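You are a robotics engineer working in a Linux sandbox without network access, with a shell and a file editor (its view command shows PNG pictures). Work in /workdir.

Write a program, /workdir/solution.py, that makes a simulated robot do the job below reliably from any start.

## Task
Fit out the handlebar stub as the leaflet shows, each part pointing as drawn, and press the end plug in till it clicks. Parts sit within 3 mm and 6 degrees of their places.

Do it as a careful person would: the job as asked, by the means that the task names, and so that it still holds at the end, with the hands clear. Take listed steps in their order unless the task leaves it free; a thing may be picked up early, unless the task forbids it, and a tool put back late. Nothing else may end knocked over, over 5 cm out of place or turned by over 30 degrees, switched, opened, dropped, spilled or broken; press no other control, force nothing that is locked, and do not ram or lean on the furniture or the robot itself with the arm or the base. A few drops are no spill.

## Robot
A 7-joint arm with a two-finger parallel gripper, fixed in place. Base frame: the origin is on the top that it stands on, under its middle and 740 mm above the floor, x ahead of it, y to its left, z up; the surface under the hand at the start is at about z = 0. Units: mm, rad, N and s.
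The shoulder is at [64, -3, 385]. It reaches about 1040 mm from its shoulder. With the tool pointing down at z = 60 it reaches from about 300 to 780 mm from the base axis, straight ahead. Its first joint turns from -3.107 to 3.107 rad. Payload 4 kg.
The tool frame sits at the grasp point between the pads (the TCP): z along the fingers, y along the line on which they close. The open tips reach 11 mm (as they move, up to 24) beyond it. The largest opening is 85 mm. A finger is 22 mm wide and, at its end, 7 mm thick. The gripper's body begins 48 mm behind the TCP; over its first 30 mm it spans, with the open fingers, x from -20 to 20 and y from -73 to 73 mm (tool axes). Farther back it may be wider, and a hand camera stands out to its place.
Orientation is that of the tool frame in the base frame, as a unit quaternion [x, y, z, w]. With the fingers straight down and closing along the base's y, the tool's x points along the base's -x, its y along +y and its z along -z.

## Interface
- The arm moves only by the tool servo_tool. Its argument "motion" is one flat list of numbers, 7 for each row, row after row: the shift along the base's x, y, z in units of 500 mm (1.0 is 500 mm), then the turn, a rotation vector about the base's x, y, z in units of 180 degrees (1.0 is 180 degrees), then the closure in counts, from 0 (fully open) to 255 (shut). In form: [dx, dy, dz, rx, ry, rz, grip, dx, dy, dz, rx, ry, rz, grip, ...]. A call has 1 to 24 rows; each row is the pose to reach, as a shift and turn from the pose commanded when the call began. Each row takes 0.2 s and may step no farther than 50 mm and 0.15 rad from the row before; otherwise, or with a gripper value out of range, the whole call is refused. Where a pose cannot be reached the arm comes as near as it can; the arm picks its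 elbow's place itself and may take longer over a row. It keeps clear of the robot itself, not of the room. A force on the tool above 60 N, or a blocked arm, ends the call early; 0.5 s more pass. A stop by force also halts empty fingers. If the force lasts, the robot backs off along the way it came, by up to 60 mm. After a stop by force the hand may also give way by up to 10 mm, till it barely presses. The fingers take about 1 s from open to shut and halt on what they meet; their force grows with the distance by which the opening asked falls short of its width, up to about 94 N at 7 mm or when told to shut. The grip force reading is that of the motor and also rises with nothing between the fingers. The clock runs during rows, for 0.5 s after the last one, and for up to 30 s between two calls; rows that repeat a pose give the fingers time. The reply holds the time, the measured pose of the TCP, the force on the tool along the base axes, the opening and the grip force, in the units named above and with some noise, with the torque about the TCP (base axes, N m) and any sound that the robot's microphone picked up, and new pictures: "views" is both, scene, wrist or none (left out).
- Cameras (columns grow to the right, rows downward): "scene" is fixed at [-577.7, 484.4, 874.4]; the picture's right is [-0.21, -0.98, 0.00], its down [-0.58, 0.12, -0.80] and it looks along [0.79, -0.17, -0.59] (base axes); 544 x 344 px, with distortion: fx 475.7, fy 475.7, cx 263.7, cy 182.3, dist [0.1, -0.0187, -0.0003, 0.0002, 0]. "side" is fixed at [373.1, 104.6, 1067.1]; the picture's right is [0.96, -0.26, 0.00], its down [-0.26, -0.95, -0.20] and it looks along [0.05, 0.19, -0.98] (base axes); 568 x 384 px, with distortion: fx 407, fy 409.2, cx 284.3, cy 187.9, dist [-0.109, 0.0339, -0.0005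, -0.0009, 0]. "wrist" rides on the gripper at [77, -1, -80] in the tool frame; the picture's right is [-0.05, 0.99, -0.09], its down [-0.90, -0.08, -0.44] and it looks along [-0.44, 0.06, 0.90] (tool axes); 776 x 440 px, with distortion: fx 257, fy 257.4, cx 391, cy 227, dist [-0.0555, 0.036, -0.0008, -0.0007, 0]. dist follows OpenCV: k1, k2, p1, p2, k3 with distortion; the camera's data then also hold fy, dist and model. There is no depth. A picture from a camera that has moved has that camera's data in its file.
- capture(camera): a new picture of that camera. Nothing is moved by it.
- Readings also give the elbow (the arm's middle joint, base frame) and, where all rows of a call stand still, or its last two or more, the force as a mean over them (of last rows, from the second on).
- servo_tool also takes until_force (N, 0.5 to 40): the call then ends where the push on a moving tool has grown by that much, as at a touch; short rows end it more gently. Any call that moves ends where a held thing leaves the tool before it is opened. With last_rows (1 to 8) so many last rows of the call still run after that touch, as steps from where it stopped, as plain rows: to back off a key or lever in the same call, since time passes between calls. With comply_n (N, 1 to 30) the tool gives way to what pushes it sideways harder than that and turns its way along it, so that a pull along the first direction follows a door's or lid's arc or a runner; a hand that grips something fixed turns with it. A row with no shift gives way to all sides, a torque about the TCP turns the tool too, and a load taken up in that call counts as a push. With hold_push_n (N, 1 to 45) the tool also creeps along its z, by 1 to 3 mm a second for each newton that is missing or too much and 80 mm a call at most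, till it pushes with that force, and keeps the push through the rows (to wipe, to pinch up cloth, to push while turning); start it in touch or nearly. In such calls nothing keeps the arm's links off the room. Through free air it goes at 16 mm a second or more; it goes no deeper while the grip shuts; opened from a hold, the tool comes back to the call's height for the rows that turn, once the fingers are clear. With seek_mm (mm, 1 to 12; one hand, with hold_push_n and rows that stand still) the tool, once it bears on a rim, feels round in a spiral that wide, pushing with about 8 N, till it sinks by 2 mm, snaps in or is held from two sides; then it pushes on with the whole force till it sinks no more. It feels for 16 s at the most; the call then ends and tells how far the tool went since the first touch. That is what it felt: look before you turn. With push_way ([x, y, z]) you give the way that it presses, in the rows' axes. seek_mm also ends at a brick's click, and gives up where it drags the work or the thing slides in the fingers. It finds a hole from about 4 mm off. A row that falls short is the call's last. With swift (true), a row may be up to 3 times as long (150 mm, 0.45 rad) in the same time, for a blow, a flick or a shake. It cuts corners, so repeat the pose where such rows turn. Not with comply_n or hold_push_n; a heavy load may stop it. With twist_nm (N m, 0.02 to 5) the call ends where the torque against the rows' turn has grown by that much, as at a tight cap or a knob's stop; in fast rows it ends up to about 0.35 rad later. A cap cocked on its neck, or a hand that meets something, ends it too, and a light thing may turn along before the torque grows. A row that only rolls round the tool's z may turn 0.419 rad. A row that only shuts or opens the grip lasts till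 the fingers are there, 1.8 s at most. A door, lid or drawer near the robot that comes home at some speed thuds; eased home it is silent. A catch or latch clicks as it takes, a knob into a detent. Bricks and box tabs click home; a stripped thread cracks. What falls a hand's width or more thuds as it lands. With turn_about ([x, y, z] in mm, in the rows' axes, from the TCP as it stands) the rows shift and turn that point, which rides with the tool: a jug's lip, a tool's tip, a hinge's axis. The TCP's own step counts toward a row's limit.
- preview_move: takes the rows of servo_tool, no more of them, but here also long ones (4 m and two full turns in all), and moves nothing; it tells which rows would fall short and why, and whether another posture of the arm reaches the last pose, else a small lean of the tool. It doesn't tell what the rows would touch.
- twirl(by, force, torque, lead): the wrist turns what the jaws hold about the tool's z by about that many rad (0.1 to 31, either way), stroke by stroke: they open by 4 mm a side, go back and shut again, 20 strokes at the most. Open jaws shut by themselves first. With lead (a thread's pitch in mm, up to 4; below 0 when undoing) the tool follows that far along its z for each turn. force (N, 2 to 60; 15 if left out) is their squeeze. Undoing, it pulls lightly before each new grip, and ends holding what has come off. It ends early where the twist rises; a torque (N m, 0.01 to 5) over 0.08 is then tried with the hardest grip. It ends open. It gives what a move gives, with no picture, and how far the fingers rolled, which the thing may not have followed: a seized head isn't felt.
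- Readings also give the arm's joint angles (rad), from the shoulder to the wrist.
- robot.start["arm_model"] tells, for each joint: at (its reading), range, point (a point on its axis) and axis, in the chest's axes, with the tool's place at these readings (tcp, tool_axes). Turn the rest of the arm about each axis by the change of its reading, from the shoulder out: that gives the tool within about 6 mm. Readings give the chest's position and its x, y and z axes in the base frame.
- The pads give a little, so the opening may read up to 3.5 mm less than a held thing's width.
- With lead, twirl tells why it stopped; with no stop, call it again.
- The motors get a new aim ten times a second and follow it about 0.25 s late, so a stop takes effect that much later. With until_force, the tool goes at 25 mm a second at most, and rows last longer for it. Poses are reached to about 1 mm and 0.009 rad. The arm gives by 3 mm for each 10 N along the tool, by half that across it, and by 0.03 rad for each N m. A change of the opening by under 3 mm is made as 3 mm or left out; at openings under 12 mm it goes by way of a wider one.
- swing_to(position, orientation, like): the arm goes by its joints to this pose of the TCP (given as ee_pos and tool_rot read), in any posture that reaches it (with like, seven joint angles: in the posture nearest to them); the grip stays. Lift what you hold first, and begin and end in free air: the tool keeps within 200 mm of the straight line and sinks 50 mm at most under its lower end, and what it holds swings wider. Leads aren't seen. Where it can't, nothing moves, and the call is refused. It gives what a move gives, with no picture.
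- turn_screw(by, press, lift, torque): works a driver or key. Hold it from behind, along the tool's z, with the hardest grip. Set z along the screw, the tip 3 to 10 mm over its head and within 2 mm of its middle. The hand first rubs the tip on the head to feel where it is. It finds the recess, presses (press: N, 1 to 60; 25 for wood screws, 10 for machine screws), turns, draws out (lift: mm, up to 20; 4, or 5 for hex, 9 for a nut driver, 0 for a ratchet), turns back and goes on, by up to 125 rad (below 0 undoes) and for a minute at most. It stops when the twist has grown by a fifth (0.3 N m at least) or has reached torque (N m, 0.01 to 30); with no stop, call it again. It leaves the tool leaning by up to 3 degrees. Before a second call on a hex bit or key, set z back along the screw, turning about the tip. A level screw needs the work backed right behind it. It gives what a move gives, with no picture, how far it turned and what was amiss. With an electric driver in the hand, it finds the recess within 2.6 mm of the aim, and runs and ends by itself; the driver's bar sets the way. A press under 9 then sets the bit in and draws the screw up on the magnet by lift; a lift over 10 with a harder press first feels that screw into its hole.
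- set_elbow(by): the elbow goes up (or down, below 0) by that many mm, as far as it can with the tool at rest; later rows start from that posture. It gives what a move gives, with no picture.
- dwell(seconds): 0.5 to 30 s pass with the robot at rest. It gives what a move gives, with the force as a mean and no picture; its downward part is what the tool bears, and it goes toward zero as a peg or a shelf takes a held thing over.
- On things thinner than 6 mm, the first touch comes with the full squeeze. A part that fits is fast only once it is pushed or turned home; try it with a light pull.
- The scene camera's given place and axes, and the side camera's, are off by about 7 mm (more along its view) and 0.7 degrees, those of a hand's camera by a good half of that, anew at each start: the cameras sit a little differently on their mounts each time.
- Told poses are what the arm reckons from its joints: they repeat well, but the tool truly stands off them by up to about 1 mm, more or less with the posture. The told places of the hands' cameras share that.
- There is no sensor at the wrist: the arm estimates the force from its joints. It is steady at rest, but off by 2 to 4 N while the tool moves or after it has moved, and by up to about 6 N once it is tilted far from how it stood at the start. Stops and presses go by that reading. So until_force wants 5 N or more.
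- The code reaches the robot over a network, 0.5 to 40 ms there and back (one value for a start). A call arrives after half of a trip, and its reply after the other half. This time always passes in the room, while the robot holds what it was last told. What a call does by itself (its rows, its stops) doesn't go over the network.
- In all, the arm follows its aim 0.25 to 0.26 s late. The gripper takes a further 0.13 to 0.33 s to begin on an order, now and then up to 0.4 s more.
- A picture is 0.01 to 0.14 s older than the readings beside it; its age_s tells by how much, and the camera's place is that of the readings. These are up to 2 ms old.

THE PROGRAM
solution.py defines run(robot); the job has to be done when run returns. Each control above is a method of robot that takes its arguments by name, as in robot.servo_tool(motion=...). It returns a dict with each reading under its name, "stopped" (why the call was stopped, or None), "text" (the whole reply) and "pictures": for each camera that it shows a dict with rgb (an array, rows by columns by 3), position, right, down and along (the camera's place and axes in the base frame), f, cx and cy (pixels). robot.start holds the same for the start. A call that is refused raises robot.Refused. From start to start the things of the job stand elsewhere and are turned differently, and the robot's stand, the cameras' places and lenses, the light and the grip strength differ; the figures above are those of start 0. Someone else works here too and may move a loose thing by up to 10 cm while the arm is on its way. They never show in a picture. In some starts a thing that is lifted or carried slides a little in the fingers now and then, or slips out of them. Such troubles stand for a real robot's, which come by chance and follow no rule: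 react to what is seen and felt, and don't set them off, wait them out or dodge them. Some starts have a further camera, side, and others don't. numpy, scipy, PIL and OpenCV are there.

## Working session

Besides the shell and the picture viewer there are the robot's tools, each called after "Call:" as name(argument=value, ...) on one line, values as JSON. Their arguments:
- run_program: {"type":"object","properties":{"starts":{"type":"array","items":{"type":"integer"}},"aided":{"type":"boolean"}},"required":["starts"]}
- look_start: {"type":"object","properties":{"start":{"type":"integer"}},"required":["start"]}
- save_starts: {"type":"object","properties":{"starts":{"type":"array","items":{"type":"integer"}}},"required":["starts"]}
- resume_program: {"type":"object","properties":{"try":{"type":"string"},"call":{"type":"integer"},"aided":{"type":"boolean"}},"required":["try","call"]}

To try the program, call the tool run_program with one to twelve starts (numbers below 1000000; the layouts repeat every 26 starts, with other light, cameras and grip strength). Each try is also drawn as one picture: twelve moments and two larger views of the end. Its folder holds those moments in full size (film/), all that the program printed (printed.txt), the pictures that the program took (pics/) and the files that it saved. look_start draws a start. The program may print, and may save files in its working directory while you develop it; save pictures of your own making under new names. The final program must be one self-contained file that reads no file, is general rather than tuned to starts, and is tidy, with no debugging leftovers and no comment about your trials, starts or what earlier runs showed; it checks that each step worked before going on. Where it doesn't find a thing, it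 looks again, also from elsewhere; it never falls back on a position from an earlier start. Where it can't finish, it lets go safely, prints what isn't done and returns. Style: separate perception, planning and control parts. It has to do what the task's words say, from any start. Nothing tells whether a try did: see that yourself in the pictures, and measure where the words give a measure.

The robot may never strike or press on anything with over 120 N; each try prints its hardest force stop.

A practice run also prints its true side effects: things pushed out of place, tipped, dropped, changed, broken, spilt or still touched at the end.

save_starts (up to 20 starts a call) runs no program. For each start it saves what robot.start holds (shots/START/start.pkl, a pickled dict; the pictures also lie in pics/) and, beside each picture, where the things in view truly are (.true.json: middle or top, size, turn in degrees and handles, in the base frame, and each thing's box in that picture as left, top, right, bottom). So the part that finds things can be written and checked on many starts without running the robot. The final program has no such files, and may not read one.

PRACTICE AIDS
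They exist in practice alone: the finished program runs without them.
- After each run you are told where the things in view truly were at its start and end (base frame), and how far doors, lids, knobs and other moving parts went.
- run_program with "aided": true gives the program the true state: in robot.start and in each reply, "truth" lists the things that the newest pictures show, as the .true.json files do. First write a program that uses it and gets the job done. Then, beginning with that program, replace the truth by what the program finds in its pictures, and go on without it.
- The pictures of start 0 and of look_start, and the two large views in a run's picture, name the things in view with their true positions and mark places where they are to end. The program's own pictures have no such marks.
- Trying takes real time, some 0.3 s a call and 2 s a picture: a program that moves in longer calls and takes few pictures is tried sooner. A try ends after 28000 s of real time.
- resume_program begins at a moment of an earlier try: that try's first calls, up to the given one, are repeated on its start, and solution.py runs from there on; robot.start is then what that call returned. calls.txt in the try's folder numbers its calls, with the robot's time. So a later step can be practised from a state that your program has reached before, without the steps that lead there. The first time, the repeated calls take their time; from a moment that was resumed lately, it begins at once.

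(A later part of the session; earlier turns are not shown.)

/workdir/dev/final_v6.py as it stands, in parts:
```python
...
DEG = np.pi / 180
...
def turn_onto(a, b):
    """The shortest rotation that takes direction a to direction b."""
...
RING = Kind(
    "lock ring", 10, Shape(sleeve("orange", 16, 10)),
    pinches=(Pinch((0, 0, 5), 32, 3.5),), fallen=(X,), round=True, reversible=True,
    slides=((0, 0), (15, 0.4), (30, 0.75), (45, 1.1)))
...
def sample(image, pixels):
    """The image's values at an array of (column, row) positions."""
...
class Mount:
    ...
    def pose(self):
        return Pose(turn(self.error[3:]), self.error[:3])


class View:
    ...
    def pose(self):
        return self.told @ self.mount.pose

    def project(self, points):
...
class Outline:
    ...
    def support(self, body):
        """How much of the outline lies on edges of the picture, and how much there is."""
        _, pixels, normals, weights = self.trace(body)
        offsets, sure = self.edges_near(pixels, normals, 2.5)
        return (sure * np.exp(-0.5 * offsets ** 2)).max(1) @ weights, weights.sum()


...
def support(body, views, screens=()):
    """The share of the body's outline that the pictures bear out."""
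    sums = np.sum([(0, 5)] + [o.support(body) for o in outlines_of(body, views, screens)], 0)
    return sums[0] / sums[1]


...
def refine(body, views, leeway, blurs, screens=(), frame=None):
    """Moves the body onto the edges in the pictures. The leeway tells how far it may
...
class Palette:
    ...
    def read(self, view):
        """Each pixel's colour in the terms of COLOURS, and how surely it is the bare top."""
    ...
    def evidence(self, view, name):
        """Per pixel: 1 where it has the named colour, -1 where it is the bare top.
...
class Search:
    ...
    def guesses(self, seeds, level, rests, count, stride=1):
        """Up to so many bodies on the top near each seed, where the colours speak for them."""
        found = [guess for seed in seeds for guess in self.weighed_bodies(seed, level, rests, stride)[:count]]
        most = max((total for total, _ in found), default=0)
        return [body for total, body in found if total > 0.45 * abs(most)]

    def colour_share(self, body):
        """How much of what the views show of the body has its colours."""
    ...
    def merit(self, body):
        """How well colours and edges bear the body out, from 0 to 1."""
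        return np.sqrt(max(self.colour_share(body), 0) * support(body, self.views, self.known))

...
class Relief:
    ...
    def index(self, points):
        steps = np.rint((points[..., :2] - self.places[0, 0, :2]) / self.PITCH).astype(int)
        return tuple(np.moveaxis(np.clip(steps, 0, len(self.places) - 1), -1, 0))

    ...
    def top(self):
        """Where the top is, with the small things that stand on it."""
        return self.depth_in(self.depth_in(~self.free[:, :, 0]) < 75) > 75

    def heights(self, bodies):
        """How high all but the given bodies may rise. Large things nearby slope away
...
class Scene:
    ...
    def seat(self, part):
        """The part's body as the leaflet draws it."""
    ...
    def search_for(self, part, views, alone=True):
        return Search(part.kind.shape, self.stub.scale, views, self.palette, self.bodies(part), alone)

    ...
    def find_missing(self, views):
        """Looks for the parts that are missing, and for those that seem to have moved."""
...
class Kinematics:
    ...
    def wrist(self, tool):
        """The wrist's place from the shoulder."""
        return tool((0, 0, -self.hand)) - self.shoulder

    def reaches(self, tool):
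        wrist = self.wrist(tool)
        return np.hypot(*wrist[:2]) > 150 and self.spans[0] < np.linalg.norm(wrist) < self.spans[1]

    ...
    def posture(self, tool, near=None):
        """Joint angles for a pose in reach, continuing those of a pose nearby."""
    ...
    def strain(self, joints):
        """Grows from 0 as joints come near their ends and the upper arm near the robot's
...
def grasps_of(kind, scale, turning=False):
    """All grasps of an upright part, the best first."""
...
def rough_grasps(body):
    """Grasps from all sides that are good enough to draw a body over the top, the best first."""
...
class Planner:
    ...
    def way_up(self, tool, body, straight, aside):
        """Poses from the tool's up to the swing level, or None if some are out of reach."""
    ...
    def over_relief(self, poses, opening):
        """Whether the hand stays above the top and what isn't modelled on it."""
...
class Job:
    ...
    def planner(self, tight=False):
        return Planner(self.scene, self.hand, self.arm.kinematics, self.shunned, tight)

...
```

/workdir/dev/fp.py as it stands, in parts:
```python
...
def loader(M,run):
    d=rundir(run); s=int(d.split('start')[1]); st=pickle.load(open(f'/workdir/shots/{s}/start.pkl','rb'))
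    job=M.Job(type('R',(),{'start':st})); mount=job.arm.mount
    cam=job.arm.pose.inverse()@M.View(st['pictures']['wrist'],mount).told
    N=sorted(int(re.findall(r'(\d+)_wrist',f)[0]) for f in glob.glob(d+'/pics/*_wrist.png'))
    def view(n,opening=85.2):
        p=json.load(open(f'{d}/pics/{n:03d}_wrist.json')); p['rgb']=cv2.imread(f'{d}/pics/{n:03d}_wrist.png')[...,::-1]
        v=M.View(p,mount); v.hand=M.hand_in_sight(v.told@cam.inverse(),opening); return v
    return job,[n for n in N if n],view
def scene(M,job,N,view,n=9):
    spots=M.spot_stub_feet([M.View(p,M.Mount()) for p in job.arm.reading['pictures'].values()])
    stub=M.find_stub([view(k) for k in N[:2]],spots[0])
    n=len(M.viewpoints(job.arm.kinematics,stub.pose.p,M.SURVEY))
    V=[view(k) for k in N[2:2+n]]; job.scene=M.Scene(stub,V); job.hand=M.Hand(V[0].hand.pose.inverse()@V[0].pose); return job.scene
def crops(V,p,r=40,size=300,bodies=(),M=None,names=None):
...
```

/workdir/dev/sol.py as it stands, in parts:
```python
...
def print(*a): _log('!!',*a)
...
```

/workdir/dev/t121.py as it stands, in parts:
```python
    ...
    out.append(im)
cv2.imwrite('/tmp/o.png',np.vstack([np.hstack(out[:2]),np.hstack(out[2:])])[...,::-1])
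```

View /workdir/runs/118_start194/film.png

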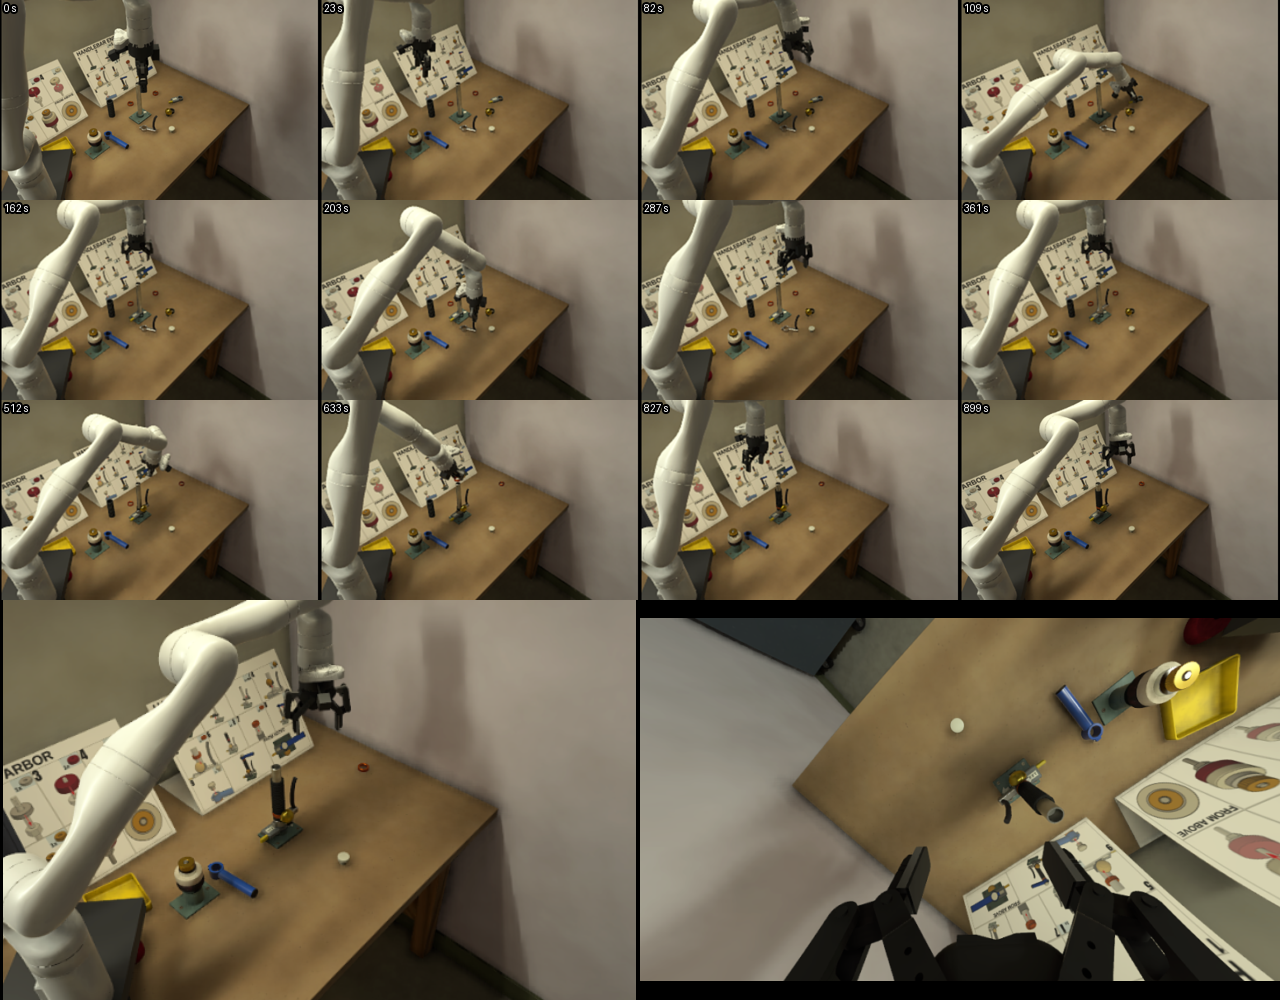

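Call:
save_starts(starts=[194,188])

```text
shots/194: start.pkl, pics/000_scene.true.json, pics/000_wrist.true.json, pics/000_side.true.json
shots/188: start.pkl, pics/000_scene.true.json, pics/000_wrist.true.json, pics/000_side.true.json
```

```bash
cd /workdir; cp -r src dev/src_v6; cat dev/fp.py; sed -n '/    def mounting(self/,/^# Control/p' solution.py; ls runs/118_start194/pics | grep -c png;  ls runs/118_start194/pics | grep png | tail -n 32 | tr '\n' ' ' | sed 's/_wrist.png//g'
```

```text
"""views from the pictures of a run of the final program"""
from rp import *
import json,re
def loader(M,run):
    d=rundir(run); s=int(d.split('start')[1]); st=pickle.load(open(f'/workdir/shots/{s}/start.pkl','rb'))
    job=M.Job(type('R',(),{'start':st})); mount=job.arm.mount
    cam=job.arm.pose.inverse()@M.View(st['pictures']['wrist'],mount).told
    N=sorted(int(re.findall(r'(\d+)_wrist',f)[0]) for f in glob.glob(d+'/pics/*_wrist.png'))
    def view(n,opening=85.2):
        p=json.load(open(f'{d}/pics/{n:03d}_wrist.json')); p['rgb']=cv2.imread(f'{d}/pics/{n:03d}_wrist.png')[...,::-1]
        v=M.View(p,mount); v.hand=M.hand_in_sight(v.told@cam.inverse(),opening); return v
    return job,[n for n in N if n],view
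def scene(M,job,N,view,n=9):
    spots=M.spot_stub_feet([M.View(p,M.Mount()) for p in job.arm.reading['pictures'].values()])
    stub=M.find_stub([view(k) for k in N[:2]],spots[0])
    n=len(M.viewpoints(job.arm.kinematics,stub.pose.p,M.SURVEY))
    V=[view(k) for k in N[2:2+n]]; job.scene=M.Scene(stub,V); job.hand=M.Hand(V[0].hand.pose.inverse()@V[0].pose); return job.scene
def crops(V,p,r=40,size=300,bodies=(),M=None,names=None):
    ims=[]
    for i,v in enumerate(V):
        c=v.project(np.array(p,float)); k=size/2/r
        A=np.array([[k,0,size/2-k*c[0]],[0,k,size/2-k*c[1]]]); im=cv2.warpAffine((255*(v.rgb/255.)**0.7).astype(np.uint8),A,(size,size),flags=cv2.INTER_CUBIC)
        for b in bodies:
            for o in M.outlines_of(b,[v],[]):
                for q in v.project(b.point(o.points)): cv2.circle(im,tuple(np.int32(np.round(A@[*q,1])).tolist()),0,(0,255,0),-1)
        if names: cv2.putText(im,str(names[i]),(4,16),0,0.5,(255,255,0),1)
        ims.append(im)
    return ims
    def mounting(self, part, grasp, yaws=None):
        """The best way to bring a part down the stub. Where the hand has no room, the
        part slides the last bit."""
        seat, best = self.scene.seat(part), None
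        for slide, cost in part.kind.slides:
            for yaw in yaws or (ALL_YAWS if part.kind.round else [0]):
                if best is None or best.cost > cost + 0.25:
                    body = seat.at(seat.pose @ Pose(turn(Z * yaw), slide * Z))
                    found = self.access(part, body, grasp, on_stub=True)
                    best = cheapest([best, found and replace(found, cost=found.cost + cost)])
        return best

    def mountings(self, part):
        """The ways to mount a part in its better grasps, the best first. A soft one is held
        outward if its bore is narrower than a finger, else by its wall and outward in turn."""
        ways, found, kind = {}, [], part.kind
        outward = 2 * BORE * self.scale < PAD_WIDTH or part.attempts % 2 == 1
        for grasp in bore_grasps(kind, self.scale, outward) if kind.soft else grasps_of(kind, self.scale):
            if all(grasp.cost < way.grasp.cost + way.cost + 0.5 for way in found):
                if grasp.family not in ways:
                    ways[grasp.family] = self.mounting(part, grasp)
                if ways[grasp.family]:
                    found.append(ways[grasp.family].in_grasp(grasp))
        return sorted(found, key=lambda way: way.grasp.cost + way.cost)

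    def release(self, part, grasp):
        return best_release(part.kind, self.scale, grasp, self.hand)

    def righting_grasps(self, part, body):
        """The grasps of a fallen part, first those in which it can best be stood up.
        Spots at which that has been tried before come later."""
        def cost(grasp):
            tries = sum(np.linalg.norm(grasp.spot - other.spot) < 15 for other in part.tried)
            return grasp.cost + self.release(part, grasp).cost + tries

        return sorted((replace(grasp, cost=cost(grasp)) for grasp in fallen_grasps(part.kind, body)),
                      key=lambda grasp: grasp.cost)

    def handiness(self, part):
        """How free, how easy to reach and how far from the top's edges each place on it is;
        0 where there is no room."""
        scene, relief = self.scene, self.scene.relief
        free = np.isinf(self.heights)
        for body in scene.bodies(part) + [*map(scene.seat, scene.parts), ROBOT_STAND, *self.reserved]:
            free[relief.index(body.skin)] = False
        radius = np.linalg.norm((relief.places - self.kinematics.shoulder)[..., :2], axis=2)
        room, inland = relief.depth_in(free & relief.nearby), relief.depth_in(relief.top)
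        return (200 + np.minimum(room, 110) + inland / 4 - np.abs(radius - 510) / 4) * (room > 35)

    def roomy_places(self, part, anywhere):
        """A few places for a part, or many all over the top: the handiest first, and one near where it is."""
        pitch, window, count = (10, 1, 30) if anywhere else (1, 11, 5)
        places, score = self.scene.relief.places[::pitch, ::pitch], self.handiness(part)[::pitch, ::pitch]
        peaks = (score == ndimage.maximum_filter(score, window)) & (score > 0)
        near = (score - np.linalg.norm(places - part.body.middle, axis=2)).argmax()
        found = [*places[peaks][np.argsort(-score[peaks])[:count]], places.reshape(-1, 3)[near]]
        return [(x, y, self.scene.level) for x, y, _ in found]

    def on_bare_top(self, body):
        return np.isinf(self.heights[self.scene.relief.index(body.skin)]).all()

    def sites(self, part, lying, anywhere):
        """Level frames on the top for a part that will lie so, each with the cost of
        taking it from there as the next move needs, the best first."""
        body, wanted, found = part.body.at(lying), {}, []
        upright = part.kind.stands(lying)
        for grasp in ([way.grasp for way in self.mountings(part)] if upright
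                      else self.righting_grasps(part, body)):
            wanted.setdefault(grasp.family, grasp)
        for rank, place in enumerate(self.roomy_places(part, anywhere)):
            frames = [Pose(turn(Z * yaw), place) for yaw in ALL_YAWS[::2]]
            ways = [cheapest(self.access(part, body.at(frame @ lying), grasp)
                             for grasp in list(wanted.values())[:3]) for frame in frames]
            ways = [cheapest(ways)] * len(ways) if part.kind.round and upright else ways
            found += [((way.cost if way else self.BLOCKED) + rank / 10, frame)
                      for way, frame in zip(ways, frames) if self.on_bare_top(body.at(frame @ lying))]
        return sorted(found, key=lambda option: option[0])

    def track_is_free(self, part, picking, end):
        """Whether a part that was taken so can go just over the top to the tool's end pose."""
        kinematics, start = self.kinematics, picking.poses[0]
        joints, width = kinematics.posture(start, kinematics.posture(picking.poses[-1])), picking.grasp.width
        for i, share in enumerate(np.linspace(0, 1, 2 + int(start.distance(end, 100) / 15))[1:]):
            tool = start.toward(end, share)
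            body, joints = part.body.at(tool @ picking.grasp.tool.inverse()), kinematics.posture(tool, joints)
            if (not kinematics.reaches(tool) or kinematics.strain(joints) > 0.7
                    or not self.over_relief([tool], width)
                    or i > 1 and not self.on_bare_top(body)
                    or any(self.clearance([tool, tool], width, other, body) < min(2 * i, 5)
                           for other in self.scene.bodies(part) + [ROBOT_STAND])):
                return False
        return True

    def carrying_cost(self, part, picking, placing):
        """Grows with the route between two ways, and with the height from which a part could fall."""
        joints = self.kinematics.posture(picking.poses[0], self.kinematics.posture(picking.poses[-1]))
        route = self.low_route(part, picking.grasp, joints, picking, placing) or placing.poses
        return (len(route) + max(0, max(pose.p[2] for pose in route) - placing.height_after(100))) / 300

    def setting_down(self, part, picking, drawn=False, anywhere=False):
        """The best way to put a part on the top that comes by another, or None. A part that
        is drawn from where it was picked needs a free track. One that is carried may go
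        anywhere if the handiest places won't do."""
        grasp, best = picking.grasp, None
        release = self.release(part, grasp)
        key = (part, anywhere, *release.lying.R.round(1).ravel())
        if key not in self.known_sites:
            self.known_sites[key] = self.sites(part, release.lying, anywhere)
        for cost, frame in self.known_sites[key]:
            body = part.body.at(frame @ release.held)
            if cost < (best.cost if best else 2 if drawn else np.inf) and body.distance_moved(part.body) > 25:
                way = self.access(part, body, grasp, aslant=not part.kind.stands(release.held))
                if way and not way.blockers and (not drawn or self.track_is_free(part, picking, way.poses[0])):
                    cost += 0 if drawn else self.carrying_cost(part, picking, way)
                    best = cheapest([best, replace(way, cost=way.cost + cost)])
        if drawn or anywhere or best and best.cost < self.BLOCKED:
            return best
        return cheapest([best, self.setting_down(part, picking, anywhere=True)])

    def shifting(self, part, waiting=()):
        """A move that brings a part to a better place or stands it up, or first shifts
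        one that is in its way."""
        pickings = []
        for grasp in (grasps_of(part.kind, self.scale) if part.upright
                      else self.righting_grasps(part, part.body)):
            if sum(way.cost < grasp.cost + 0.2 for way in pickings) < 6:
                way = self.picking(part, grasp)
                if way and not set(way.blockers) & set(waiting):
                    pickings.append(way)
        pickings.sort(key=lambda way: way.cost)
        free, best = [way for way in pickings if not way.blockers][:8], None
        for purpose in [Purpose.DRAG] * bool(part.upright) + [Purpose.SHIFT]:
            moves = (Move(purpose, part, way, self.setting_down(part, way, purpose is Purpose.DRAG))
                     for way in free)
            best = best or cheapest(move for move in moves if move.placing)
        for blocker in dict.fromkeys(p for way in pickings for p in way.blockers):
            best = best or self.shifting(blocker, (*waiting, part))
        return best or self.dragging(part)

    def dragging(self, part):
        """A move that draws a part out of a spot where it can't be taken, or None."""
        body = part.body
        shifts = np.array([0 * Z] + [far * heading(yaw) for far in (60, 120) for yaw in ALL_YAWS[::2]])
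        scores = self.handiness(part)[self.scene.relief.index(body.middle + shifts)]
        shifts = [shifts[i] for i in np.argsort(-scores) if scores[i] > scores[0] + 10]
        for picking in (self.access(part, body, grasp) for grasp in rough_grasps(body) if shifts):
            for shift in shifts if picking and not picking.blockers else ():
                placing = self.access(part, body.at(body.pose.shifted(shift)), picking.grasp)
                if placing and not placing.blockers and self.track_is_free(part, picking, placing.poses[0]):
                    return Move(Purpose.DRAG, part, picking, placing)
        return None

    def straightening(self, part):
        """A move that turns a fitted part toward its seat and brings it down, or None.
        One that is down already is best taken far from the tube."""
        scene, down = self.scene, self.scene.is_down(part)
        yaw = scene.yaw_on_stub(part.body)
        yaw -= 0 if part.kind.round else np.clip(yaw, -40 * DEG, 40 * DEG)
        turned = part.body.at(scene.seat(part).pose @ Pose(turn(Z * yaw)))
        for grasp in sorted(grasps_of(part.kind, self.scale, bool(down)),
                            key=lambda grasp: grasp.cost - down * np.hypot(*grasp.spot[:2]) / 10):
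            picking = self.access(part, part.body, grasp, on_stub=True, aslant=down)
            if picking and all(self.clearance([picking.poses[0]] * 2, grasp.width, other.body) > -1
                               for other in scene.stack if other is not part):
                placing = (self.access(part, turned, grasp, on_stub=True, aslant=True) if down
                           else self.mounting(part, grasp, [yaw]))
                if placing and not picking.blockers + placing.blockers:
                    return Move(Purpose.STRAIGHTEN, part, picking, placing)
        return None

    def next_move(self, parts):
        """The move that brings one of these like parts nearer to being fitted, or None."""
        placings, best = self.mountings(parts[0]), None
        if not placings:
            return None
        if placings[0].blockers:
            self.reserved = [Body(self.hand.wrist, placings[0].poses[0])]
        for move in filter(None, map(self.shifting, placings[0].blockers + self.scene.overhung_by(parts[0]))):
            return move
        for placing in placings:
            for part in parts:
                promising = not best or placing.grasp.cost + placing.cost < best.cost
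                if part.upright and promising and not placing.blockers:
                    picking = self.picking(part, placing.grasp)
                    if picking and not picking.blockers:
                        best = cheapest([best, Move(Purpose.MOUNT, part, picking, placing)])
        for part in parts:
            best = best or self.shifting(part)
        return best


# =============================================================================
# Control
104
304 313 318 321 326 328 330 333 335 342 344 347 355 359 362 369 372 375 378 386 388 390 392 394 396 398 400 402 410 413 416 419 
```

```bash
cd /workdir/dev; sed -n '/^LEANS/,/^def bore_grasps/p;/^def rough_grasps/,/^@dataclass/p' final_v6.py; sed -n '/^class Hand/,/^# ====/p' final_v6.py; cat > t122.py <<'EOF'
from fp import *
import final_v6 as M
from final_v6 import *
np.set_printoptions(precision=1, suppress=True, linewidth=150)
job,N,view=loader(M,'118_start194'); sc=scene(M,job,N,view)
rings=[p for p in sc.parts if p.kind is RING]
for p in sc.parts[:5]:
    sc.stack.append(p); p.body=sc.seat(p)
ring=sc.parts[5]; ring.body=None
sc.find_missing([view(n) for n in N[-13:-4]])
if not ring.body: sc.find_missing([view(n) for n in N[-4:]])
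print(ring.body.pose.p, ring.body.axis, 'shoulder', job.arm.kinematics.shoulder, np.hypot(*(ring.body.pose.p-job.arm.kinematics.shoulder)[:2]), job.arm.kinematics.spans, job.arm.kinematics.hand)
k=job.arm.kinematics; pl=job.planner(True)
res=[]
for name,G in (('g',grasps_of(RING,sc.stub.scale)),('r',rough_grasps(ring.body))):
    for g in G:
        t=ring.body.pose@g.tool
        res.append((np.linalg.norm(k.wrist(t)),name,np.arccos(-t.R[2,2])/DEG*np.sign(-t.R[2,0]),k.reaches(t),pl.over_relief([t],41), t))
res.sort(key=lambda r:r[0])
for r in res[:14]: print(np.round(r[0]),r[1],round(r[2]),*r[3:5], r[3] and round(k.strain(k.posture(r[5])),2), bool(pl.way_up(r[5],ring.body,60,0*Z)))
pickle.dump((ring.body.pose.R,ring.body.pose.p,pl.heights),open('/tmp/ring.pkl','wb'))
i,j=sc.relief.index(ring.body.pose.p)
print(np.clip(pl.heights[i-20:i+21:4,j-20:j+21:4],-9,999).astype(int))
EOF
time python t122.py
```

```text
LEANS = range(-55, 46, 5)


@dataclass(frozen=True, eq=False)
class Grasp:
    """The tool's pose in a part's frame. Grasps of one family mount a part alike. Some
    have a finger in the part's bore; outward ones have both there, and hold by opening."""

    tool: Pose
    width: float
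    cost: float = 0.0
    family: tuple = ()
    in_bore: bool = False
    outward: bool = False

    @property
    def spot(self):
        return self.tool(PAD_MIDDLE.p)


def pinching_pose(centre, width, depth, yaw, lean, spot=0):
    """The tool's pose with the centre at a spot of the pads' breadth at its height."""
    side, slope = (1 if lean >= 0 else -1), max(np.tan(abs(lean)), 1e-6)
    far = max(-depth / slope, depth * slope - PAD_WIDTH / np.cos(lean))
    corner = centre - depth * Z - side * np.interp(spot, (-1, 1), (far, depth * slope)) * heading(yaw)
    rotation = tool_turn(yaw, lean)
    return Pose(rotation, corner - rotation @ (side * PAD_WIDTH / 2, 0, finger_reach(width)))


@lru_cache(16)
def grasps_of(kind, scale, turning=False):
    """All grasps of an upright part, the best first."""
    found = [Grasp(pinching_pose(np.multiply(p.centre, scale), p.width * scale,
                                 (p.depth + 1.5) * scale - 1.5, yaw * DEG, lean * DEG, spot),
                   p.width * scale, p.cost + abs(lean - p.lean) / (50 if lean > 0 else 35) + abs(spot),
                   (p, lean, 0 if kind.round else yaw, spot))
             for p in kind.pinches + kind.handles * turning
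             for yaw in p.yaws for lean in LEANS for spot in p.spots]
    return sorted(found, key=lambda grasp: grasp.cost)


@lru_cache(16)
def bore_grasps(kind, scale, outward):
def rough_grasps(body):
    """Grasps from all sides that are good enough to draw a body over the top, the best first."""
    floor, found = body.bottom, []
    for centre in [body.point(solid.ball[0]) for solid in body.shape.solids if solid.ball[1] > 12]:
        for spot, lean, yaw in lattice((0, -0.7, 0.7), LEANS[::2], ALL_YAWS).reshape(-1, 3):
            tool = pinching_pose(centre, 30, min(centre[2] - floor - 0.8, 8), yaw, lean * DEG, spot)
            x, y, z = tool.local(body.skin).T
            between = y[(np.abs(x) < PAD_WIDTH / 2 + 1) & (z < finger_reach(30) + 1)]
            width = np.ptp(between) if len(between) else 0
            if 8 < width < 65:
                tool = tool @ Pose(p=(between.min() + width / 2) * Y)
                found.append(Grasp(body.pose.inverse() @ tool, width,
                                   max(0, width - 33) / 8 + abs(lean) / 60 + 2 * abs(spot)))
    return sorted(found, key=lambda grasp: grasp.cost)


@dataclass(frozen=True)
class Hand:
    """The gripper with its camera, whose pose is given, in the tool frame."""

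    def __init__(self, camera):
        self.wrist = Shape(*PALM,
                           Rod("white", (0, 0, -245), (0, 0, -350), 52),
                           Box("black", (-55, -33), (-18, 18), (-116, -79)),
                           Box("white", (30, 77), (-47, 47), (-162, -136)),
                           Box("black", (-13, 13), (-13, 13), (-27, -1), camera),
                           Rod("black", (35, 0, -117), camera((0, 0, -18)), 7))

    @lru_cache(64)
    def pieces(self, opening):
        """Pads, links and wrist, each with the distance that it keeps from things."""
        fingers = finger_solids(opening)
        pads = fingers[0], fingers[len(fingers) // 2]
        return ((Shape(*pads), 1), (Shape(*[s for s in fingers if s not in pads]), 3),
                (self.wrist, 6))


# =============================================================================
[673.2 753.8  -8.5] [-0. -0.  1.] shoulder [ 60.    0.2 384.8] 971.613635929494 (np.float64(255.72052443614965), np.float64(724.1237125819634)) 309.5000420262038
731.0 r -55 False True False False
734.0 r -55 False True False False
734.0 r -55 False True False False
734.0 g -55 False True False False
737.0 r -55 False True False False
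737.0 g -55 False True False False
737.0 r -55 False True False False
740.0 r -55 False True False False
746.0 g -50 False True False False
748.0 g -50 False True False False
753.0 r -55 False True False False
755.0 r -55 False True False False
755.0 g -55 False True False False
758.0 r -45 False True False False
[[ -9  -9  -9  -9  -9  -9  -9  -9  -9  -9  -9]
 [ -9  -9  -9  -9  -9  -9  -9  -9  -9  -9  -9]
 [ -9  -9  -9  -9  -9  -9  -9  -9  -9  -9  -9]
 [ -9  -9  -9  -9  -9  -9  -9  -9  -9  -9  -9]
 [ -9  -9  -9  -9  -9  -9  -9  -9  -9  -9  -9]
 [ -9  -9  -9  -9  -9  -9  -9  -9  -9  -9  -9]
 [ -9  -9  -9  -9  -9  -9  -9  -9  -9  -9  -9]
 [ -9  -9  -9  -9  -9  -9  -9  -9  -9  -9 590]
 [ -9  -9  -9  -9  -9  -9  -9  -9  -9 590 590]
 [ -9  -9  -9  -9  -9  -9  -9  -9 590 590 590]
 [ -9  -9  -9  -9  -9  -9  -9 590 590 590 590]]
real	0m31.499s
user	0m31.875s
sys	0m0.856s
```

View /workdir/runs/116_start188/film.png

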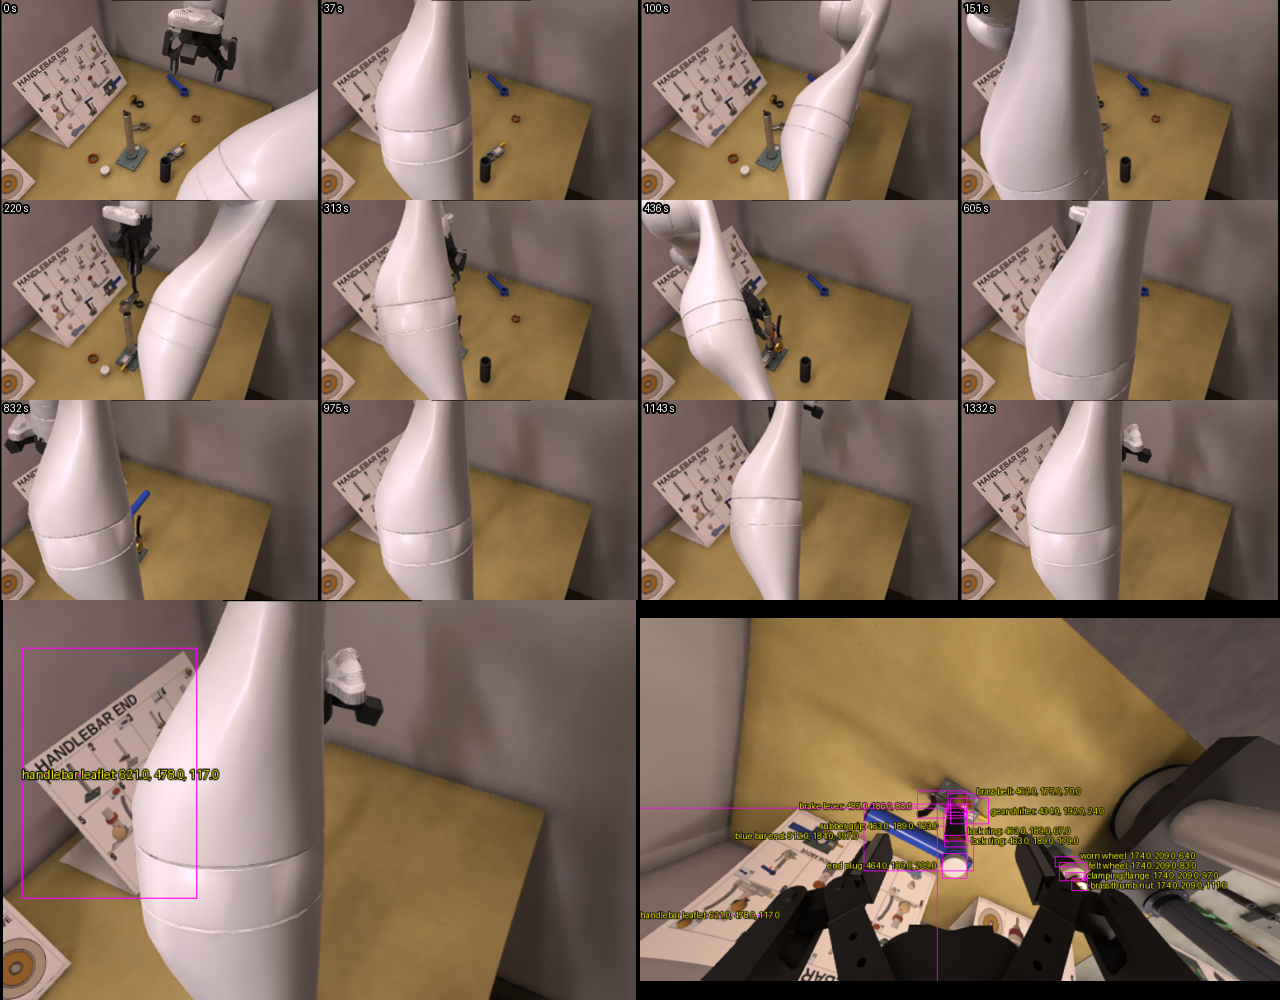

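```bash
cd /workdir/dev; sed -n '/^def tints/,/^def find_stub/p' final_v6.py; cat > t123.py <<'EOF'
from fp import *
import final_v6 as M
from final_v6 import *
np.set_printoptions(precision=2, suppress=True, linewidth=150)
job,N,view=loader(M,'116_start188'); sc=scene(M,job,N,view)
for p in sc.parts: print(p.kind.name, p.body and (p.body.middle, p.body.axis))
V=[view(n) for n in N[2:11]]
p=np.array([376,241,6.])
i=sc.relief.index(p); print('top',sc.relief.top[i],'clutter',sc.clutter[i], 'level', sc.level)
print(N[-75:])
cv2.imwrite('/tmp/o.png',np.hstack(crops(V[::2],p,40,250))[...,::-1])
EOF
time python t123.py
```

```text
def tints(tone):
    logs = np.log(tone + 8)
    return np.stack([logs[..., 0] - logs[..., 1], logs[..., 2] - logs[..., 1], logs.max(-1)], -1)


class Palette:
    """How the hand's camera sees the top and white paper, and so all other colours."""

    def __init__(self, views, stub_foot):
        around = stub_foot + np.vstack([circle_samples(r, 0, 5)[:, :3] for r in (75, 100, 125)])
        self.top = np.median(np.vstack([tints(sample(v.tone, v.project(around[v.shows(around)])))
                                        for v in views]), 0)
        others = np.vstack([tints(v.tone[::4, ::4]).reshape(-1, 3) for v in views])
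        others = others[(np.linalg.norm((others - self.top)[:, :2], axis=1) > 0.1)
                        & (others[:, 2] < np.log(250))]
        self.white = np.median(others[others[:, 2] > np.percentile(others[:, 2], 75)], 0)

    @lru_cache(12)
    def read(self, view):
        """Each pixel's colour in the terms of COLOURS, and how surely it is the bare top."""
        colour = tints(view.tone)
        unlike = cv2.GaussianBlur(colour - self.top, (0, 0), 0.8)[..., :2] / np.float32((0.07, 0.1))
        bare = 1 / (1 + (unlike ** 2).sum(2) ** 3)
        weight = bare * (colour[..., 2] > self.top[2] - 0.9)
        light, amount = (cv2.blur(cv2.blur(layer, (61, 61)), (61, 61))
                         for layer in (weight * colour[..., 2], weight))
        colour[..., :2] -= self.white[:2]
        colour[..., 2] = np.maximum(colour[..., 2] - (light + 0.01 * self.top[2]) / (amount + 0.01), -1.5)
        return colour, bare / (1 + ((colour[..., 2] + 0.13) / 0.45) ** 8)

    def bulk(self, view, width):
        """The pixels of things that are wider than this in every way."""
        radius = width / 2 * view.focus[0] / max(view.pose.p[2], 100)
        covered = np.uint8(cv2.blur(self.read(view)[1], (9, 9)) < 0.7)
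        depth = cv2.distanceTransform(covered, cv2.DIST_L2, 5)
        return cv2.distanceTransform(np.uint8(depth < radius), cv2.DIST_L2, 5) < radius + 2

    @lru_cache(40)
    def evidence(self, view, name):
        """Per pixel: 1 where it has the named colour, -1 where it is the bare top.
        A vivid colour may be any amount more vivid; steel and white may mirror the top."""
        colour, bare = self.read(view)
        usual, spread = np.float32(COLOURS[name])
        if np.hypot(*usual[:2]) > 0.5:
            vividness = np.maximum(colour[..., :2] @ usual[:2] / (usual[:2] @ usual[:2]), 1)
            colour = colour / vividness[..., None] ** np.float32((0.5, 1, 0))
        likeness = np.minimum(2 * np.exp(-0.5 * (((colour - usual) / spread) ** 2).sum(2)), 1)
        return (1 - bare) * (1.3 * likeness - 0.3) - bare * (0.3 if name in ("steel", "white") else 1)


class Search:
    """Looks for one shape in some views, beside bodies that are known. If it stands
    alone on the top, these and all bulky things are left out of the pictures."""

    def __init__(self, shape, scale, views, palette, known=(), alone=True):
        self.shape, self.scale, self.views, self.known = shape, scale, views, known
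        width = np.ptp(shape.corners, axis=0).min() + 40
        self.open = [np.float32(~(view.mask(known) | palette.bulk(view, width) if alone else view.mask([])))
                     for view in views]
        self.evidence = [{name: palette.evidence(view, name) * unmasked for name in shape.paint}
                         for view, unmasked in zip(views, self.open)]

    def seeds(self, places, allowed, count):
        """Those of a grid of places round which the shape's colours gather most."""
        seen = sum(sample(o, v.project(places)) for v, o in zip(self.views, self.open))
        pitch, score = places[1, 0, 0] - places[0, 0, 0], 1.0 * (allowed & (seen > 1.5))
        for name in self.shape.paint:
            total = sum(sample(e[name], v.project(places)) for v, e in zip(self.views, self.evidence))
            score *= 0.01 + ndimage.gaussian_filter(np.maximum(total / (seen + len(self.views) / 2), 0), 12 / pitch)
        peaks = (score == ndimage.maximum_filter(score, round(40 / pitch))) & (score > score.max() / 5)
        return places[peaks][np.argsort(-score[peaks])[:count]]

    def weigh(self, turns, middles, stride):
        """The colours' evidence for each place of the middle and each turn."""
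        total, centre = np.zeros((len(middles), len(turns))), middles.mean(0)
        for view, evidence in zip(self.views, self.evidence):
            shifts = np.float32(view.project(middles) - view.project(centre))
            for name, (points, normals) in self.shape.paint.items():
                facing = np.float32(unit(view.pose.p - centre) @ turns @ normals[::stride].T)
                arms = (points[::stride] - self.shape.middle) * self.scale
                pixels = np.float32(view.project(centre + arms @ turns.transpose(0, 2, 1)))
                for k, shown in enumerate(facing > 0.05):
                    found = sample(evidence[name], pixels[k, shown] + shifts[:, None])
                    total[:, k] += found @ facing[k, shown]
        return total

    def weighed_bodies(self, seed, level, rests, stride):
        """Bodies that lie on the top near a seed, each after its colours' evidence."""
        reach = 4 * round(np.clip(np.ptp(self.shape.corners, axis=0).max() / 9, 3, 12))
        span, found = np.arange(-reach, reach + 1, 4), []
        for rest in rests:
            turns = np.array([turn(Z * yaw) @ rest for yaw in ALL_YAWS])
            height = level + 0.3 + self.shape.standing_height(rest[2]) * self.scale
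            middles = lattice(seed[0] + span, seed[1] + span, [height]).reshape(-1, 3)
            total = self.weigh(turns, middles, stride)
            best = total.max(0)
            for k in np.flatnonzero(best >= ndimage.maximum_filter(best, 7, mode="wrap")):
                origin = middles[total[:, k].argmax()] - turns[k] @ self.shape.middle * self.scale
                found.append((best[k], Body(self.shape, Pose(turns[k], origin), self.scale)))
        return sorted(found, key=lambda guess: -guess[0])

    def guesses(self, seeds, level, rests, count, stride=1):
        """Up to so many bodies on the top near each seed, where the colours speak for them."""
        found = [guess for seed in seeds for guess in self.weighed_bodies(seed, level, rests, stride)[:count]]
        most = max((total for total, _ in found), default=0)
        return [body for total, body in found if total > 0.45 * abs(most)]

    def colour_share(self, body):
        """How much of what the views show of the body has its colours."""
        total, bound = 0, 3
        for view, evidence, unmasked in zip(self.views, self.evidence, self.open):
            eye = unit(view.pose.p - body.middle) @ body.pose.R
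            for name, (points, normals) in self.shape.paint.items():
                points = body.point(points)
                weights = np.maximum(normals @ eye, 0) * view.shows(points, self.known)
                total += sample(evidence[name], view.project(points)) @ weights
                bound += sample(unmasked, view.project(points)) @ weights
        return total / bound

    def merit(self, body):
        """How well colours and edges bear the body out, from 0 to 1."""
        return np.sqrt(max(self.colour_share(body), 0) * support(body, self.views, self.known))

    def best(self, bodies, least):
        """The body of the highest merit, or None if that is too low."""
        merits = [self.merit(body) for body in bodies]
        return bodies[np.argmax(merits)] if max(merits, default=0) > least else None


class Relief:
    """A height map round the stub. Room is free where the bare top was seen through it."""

    PITCH, LAYER, SLOPE = 6, 10, 3

    def __init__(self, stub_foot):
        span = np.arange(-540, 541, self.PITCH)
        self.cells = lattice(span, span, np.arange(0, 300, self.LAYER)) + stub_foot
        self.places = self.cells[:, :, 0]
        self.free = np.zeros(self.cells.shape[:3], bool)
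        self.nearby = np.linalg.norm(self.places - stub_foot, axis=2) < 430

    def carve(self, view, palette):
        bare = ndimage.binary_opening((palette.read(view)[1] > 0.5) & ~view.mask([]), iterations=2)
        patches = ndimage.label(bare)[0]
        bare &= np.bincount(patches.ravel())[patches] > 2500
        unknown = ~self.free[:, :, 0]
        self.free[unknown] |= sample(np.float32(bare), view.project(self.cells[unknown])) > 0.9

    def index(self, points):
        steps = np.rint((points[..., :2] - self.places[0, 0, :2]) / self.PITCH).astype(int)
        return tuple(np.moveaxis(np.clip(steps, 0, len(self.places) - 1), -1, 0))

    def depth_in(self, region):
        return ndimage.distance_transform_edt(region, self.PITCH)

    @property
    def top(self):
        """Where the top is, with the small things that stand on it."""
        return self.depth_in(self.depth_in(~self.free[:, :, 0]) < 75) > 75

    def heights(self, bodies):
        """How high all but the given bodies may rise. Large things nearby slope away
        like the leaflet; farther off they may be walls."""
        clear = ndimage.minimum_filter1d(self.free, 5, origin=-2, mode="nearest")
        heights = np.where(clear.any(2), clear.argmax(2) * self.LAYER, 600.0) * ~self.free[:, :, 0]
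        ramp = 12 + self.SLOPE * self.depth_in(~self.top)
        heights = np.where(~self.top & self.nearby, np.minimum(heights, ramp), heights)
        others = np.ones(heights.shape, bool)
        for body in bodies:
            others[self.index(body.skin)] = False
        heights[self.depth_in(others) < 13] = 0
        heights *= ndimage.binary_opening(heights > 0, np.ones((4, 4)))
        return np.where(heights > 0, heights + self.places[0, 0, 2], -np.inf)


# =============================================================================
# Perception: the scene
# =============================================================================

ALL_DIRECTIONS = [np.sqrt(1 - z * z) * heading(2.4 * i) + z * Z
                  for i, z in enumerate(np.linspace(-0.97, 0.97, 36))]


def find_stub(views, near):
gear shifter (array([530.27,  51.91,  -0.83]), array([-0.,  0.,  1.]))
brake lever (array([577.74, 229.29,  17.94]), array([0., 0., 1.]))
bell (array([705.46, 288.67,  10.84]), array([0., 0., 1.]))
lock ring (array([708.2 ,  30.34,  -3.06]), array([-0.,  0.,  1.]))
rubber grip (array([426.31,  55.06,  42.51]), array([0., 0., 1.]))
lock ring (array([407.14, 306.91,  -3.06]), array([-0., -0.,  1.]))
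bar end (array([865.07, 157.89,   4.36]), array([0., 0., 1.]))
end plug None
top True clutter False level -8.2282176340291
[305, 311, 313, 316, 326, 330, 333, 339, 341, 343, 345, 357, 359, 362, 370, 374, 377, 384, 386, 389, 391, 393, 395, 397, 399, 401, 409, 411, 413, 415, 423, 425, 429, 438, 442, 446, 463, 467, 470, 477, 480, 483, 486, 493, 495, 497, 499, 502, 504, 506, 508, 510, 517, 520, 523, 526, 534, 539, 542, 546, 549, 557, 560, 563, 566, 573, 576, 579, 586, 589, 592, 595, 602, 606, 609]
real	0m30.807s
user	0m31.310s
sys	0m0.532s
```

View /tmp/o.png

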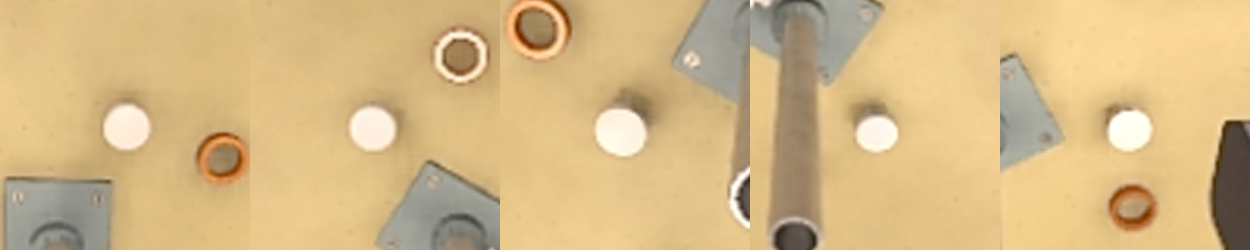

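```bash
cd /workdir/dev; sed -n '/^COLOURS/,/^}/p' final_v6.py; grep -B4 "^COLOURS" final_v6.py; cat > t124.py <<'EOF'
from fp import *
import final_v6 as M
from final_v6 import *
np.set_printoptions(precision=2, suppress=True, linewidth=150)
job,N,view=loader(M,sys.argv[1]); sc=scene(M,job,N,view)
V=[view(n) for n in N[2:11]]
p=np.array([*map(float,sys.argv[2:4]),sc.level+22])
part=sc.parts[-1]; s=sc.search_for(part,V)
print('white',sc.palette.white,'top',sc.palette.top)
for v,o in zip(V,s.open):
    px=v.project(p[None]); print(sample(v.tone,px)[0].round(), sample(sc.palette.read(v)[0],px)[0], sample(sc.palette.read(v)[1],px), sample(sc.palette.evidence(v,'white'),px), sample(o,px))
seeds=s.seeds(sc.relief.places+8*Z, sc.relief.top,6); print('seeds',seeds.round())
for up in (Z,-Z):
  for g in s.guesses([p],sc.level,[turn_onto(up,Z)],1,3):
    b=refine(g,V,(5,5,0,0,0,0.2),(4,2.5,1.5,1),s.known); print(up,b.middle,s.colour_share(b),support(b,V,s.known),s.merit(b))
EOF
(python t124.py 116_start188 376 241 > /tmp/c1.txt 2>&1 & python t124.py 116_start187 509 363 > /tmp/c2.txt 2>&1; wait); cat /tmp/c1.txt /tmp/c2.txt
```

```text
COLOURS = {
    "teal": ((-0.15, 0.0, -0.3), (0.07, 0.08, 0.35)),
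    "steel": ((0.02, 0.0, 0.0), (0.07, 0.1, 0.6)),
    "grey": ((-0.01, 0.02, -0.27), (0.05, 0.08, 0.3)),
    "white": ((-0.01, -0.01, 0.35), (0.05, 0.07, 0.25)),
    "black": ((0.06, -0.04, -1.3), (0.12, 0.18, 0.45)),
    "yellow": ((0.13, -0.85, 0.12), (0.1, 0.3, 0.3)),
    "brass": ((0.26, -0.75, -0.3), (0.13, 0.3, 0.45)),
    "orange": ((0.52, -0.6, -0.1), (0.18, 0.35, 0.4)),
    "blue": ((-0.25, 0.68, -0.2), (0.25, 0.26, 0.5)),
}
COLLAR_TOP = 22.0

# Logarithms of red over green and blue over green against white paper, and of the
# brightness against the top: the usual values, then their spreads.
COLOURS = {
white [ 0.17 -0.11  5.25] top [ 0.21 -0.5   5.35]
[255. 232. 206.] [-0.08 -0.01  0.2 ] [0.] [0.54] [1.]
[255. 231. 207.] [-0.07  0.    0.26] [0.] [0.74] [1.]
[255. 235. 216.] [-0.09  0.03  0.2 ] [0.] [0.2] [1.]
[255. 240. 218.] [-0.11  0.02  0.18] [0.] [-0.05] [1.]
[255. 244. 220.] [-0.13  0.01  0.19] [0.] [-0.17] [1.]
[251. 227. 212.] [-0.07  0.04  0.25] [0.] [0.55] [1.]
[255. 242. 227.] [-0.12  0.05  0.15] [0.] [-0.18] [1.]
[255. 230. 206.] [-0.07  0.    0.23] [0.] [0.78] [1.]
[255. 254. 238.] [-0.17  0.05  0.1 ] [0.] [-0.29] [1.]
seeds [[379. 243.  -2.]
 [295. 597.  -2.]]
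[0. 0. 1.] [374.87 241.3    6.72] 0.1437534715326546 0.7394161168953449 0.32602704444708414
[-0. -0. -1.] [376.06 242.49   0.53] 0.08747136878741131 0.26965995449891245 0.153582307988814
Traceback (most recent call last):
  File "/workdir/dev/t124.py", line 5, in <module>
    job,N,view=loader(M,sys.argv[1]); sc=scene(M,job,N,view)
               ~~~~~~^^^^^^^^^^^^^^^
  File "/workdir/dev/fp.py", line 5, in loader
    d=rundir(run); s=int(d.split('start')[1]); st=pickle.load(open(f'/workdir/shots/{s}/start.pkl','rb'))
                                                              ~~~~^^^^^^^^^^^^^^^^^^^^^^^^^^^^^^^^^^^^^^
FileNotFoundError: [Errno 2] No such file or directory: '/workdir/shots/187/start.pkl'
```

Call:
save_starts(starts=[185,186,187,189,190,191,192,193,195,196,174,184,179,181])

```text
shots/185: start.pkl, pics/000_scene.true.json, pics/000_wrist.true.json, pics/000_side.true.json
shots/186: start.pkl, pics/000_scene.true.json, pics/000_wrist.true.json, pics/000_side.true.json
shots/187: start.pkl, pics/000_scene.true.json, pics/000_wrist.true.json, pics/000_side.true.json
shots/189: start.pkl, pics/000_scene.true.json, pics/000_wrist.true.json, pics/000_side.true.json
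shots/190: start.pkl, pics/000_scene.true.json, pics/000_wrist.true.json, pics/000_side.true.json
shots/191: start.pkl, pics/000_scene.true.json, pics/000_wrist.true.json, pics/000_side.true.json
shots/192: start.pkl, pics/000_scene.true.json, pics/000_wrist.true.json, pics/000_side.true.json
shots/193: start.pkl, pics/000_scene.true.json, pics/000_wrist.true.json, pics/000_side.true.json
shots/195: start.pkl, pics/000_scene.true.json, pics/000_wrist.true.json, pics/000_side.true.json
shots/196: start.pkl, pics/000_scene.true.json, pics/000_wrist.true.json, pics/000_side.true.json
shots/174: start.pkl, pics/000_scene.true.json, pics/000_wrist.true.json, pics/000_side.true.json
shots/184: start.pkl, pics/000_scene.true.json, pics/000_wrist.true.json, pics/000_side.true.json
shots/179: start.pkl, pics/000_scene.true.json, pics/000_wrist.true.json, pics/000_side.true.json
shots/181: start.pkl, pics/000_scene.true.json, pics/000_wrist.true.json, pics/000_side.true.json
```

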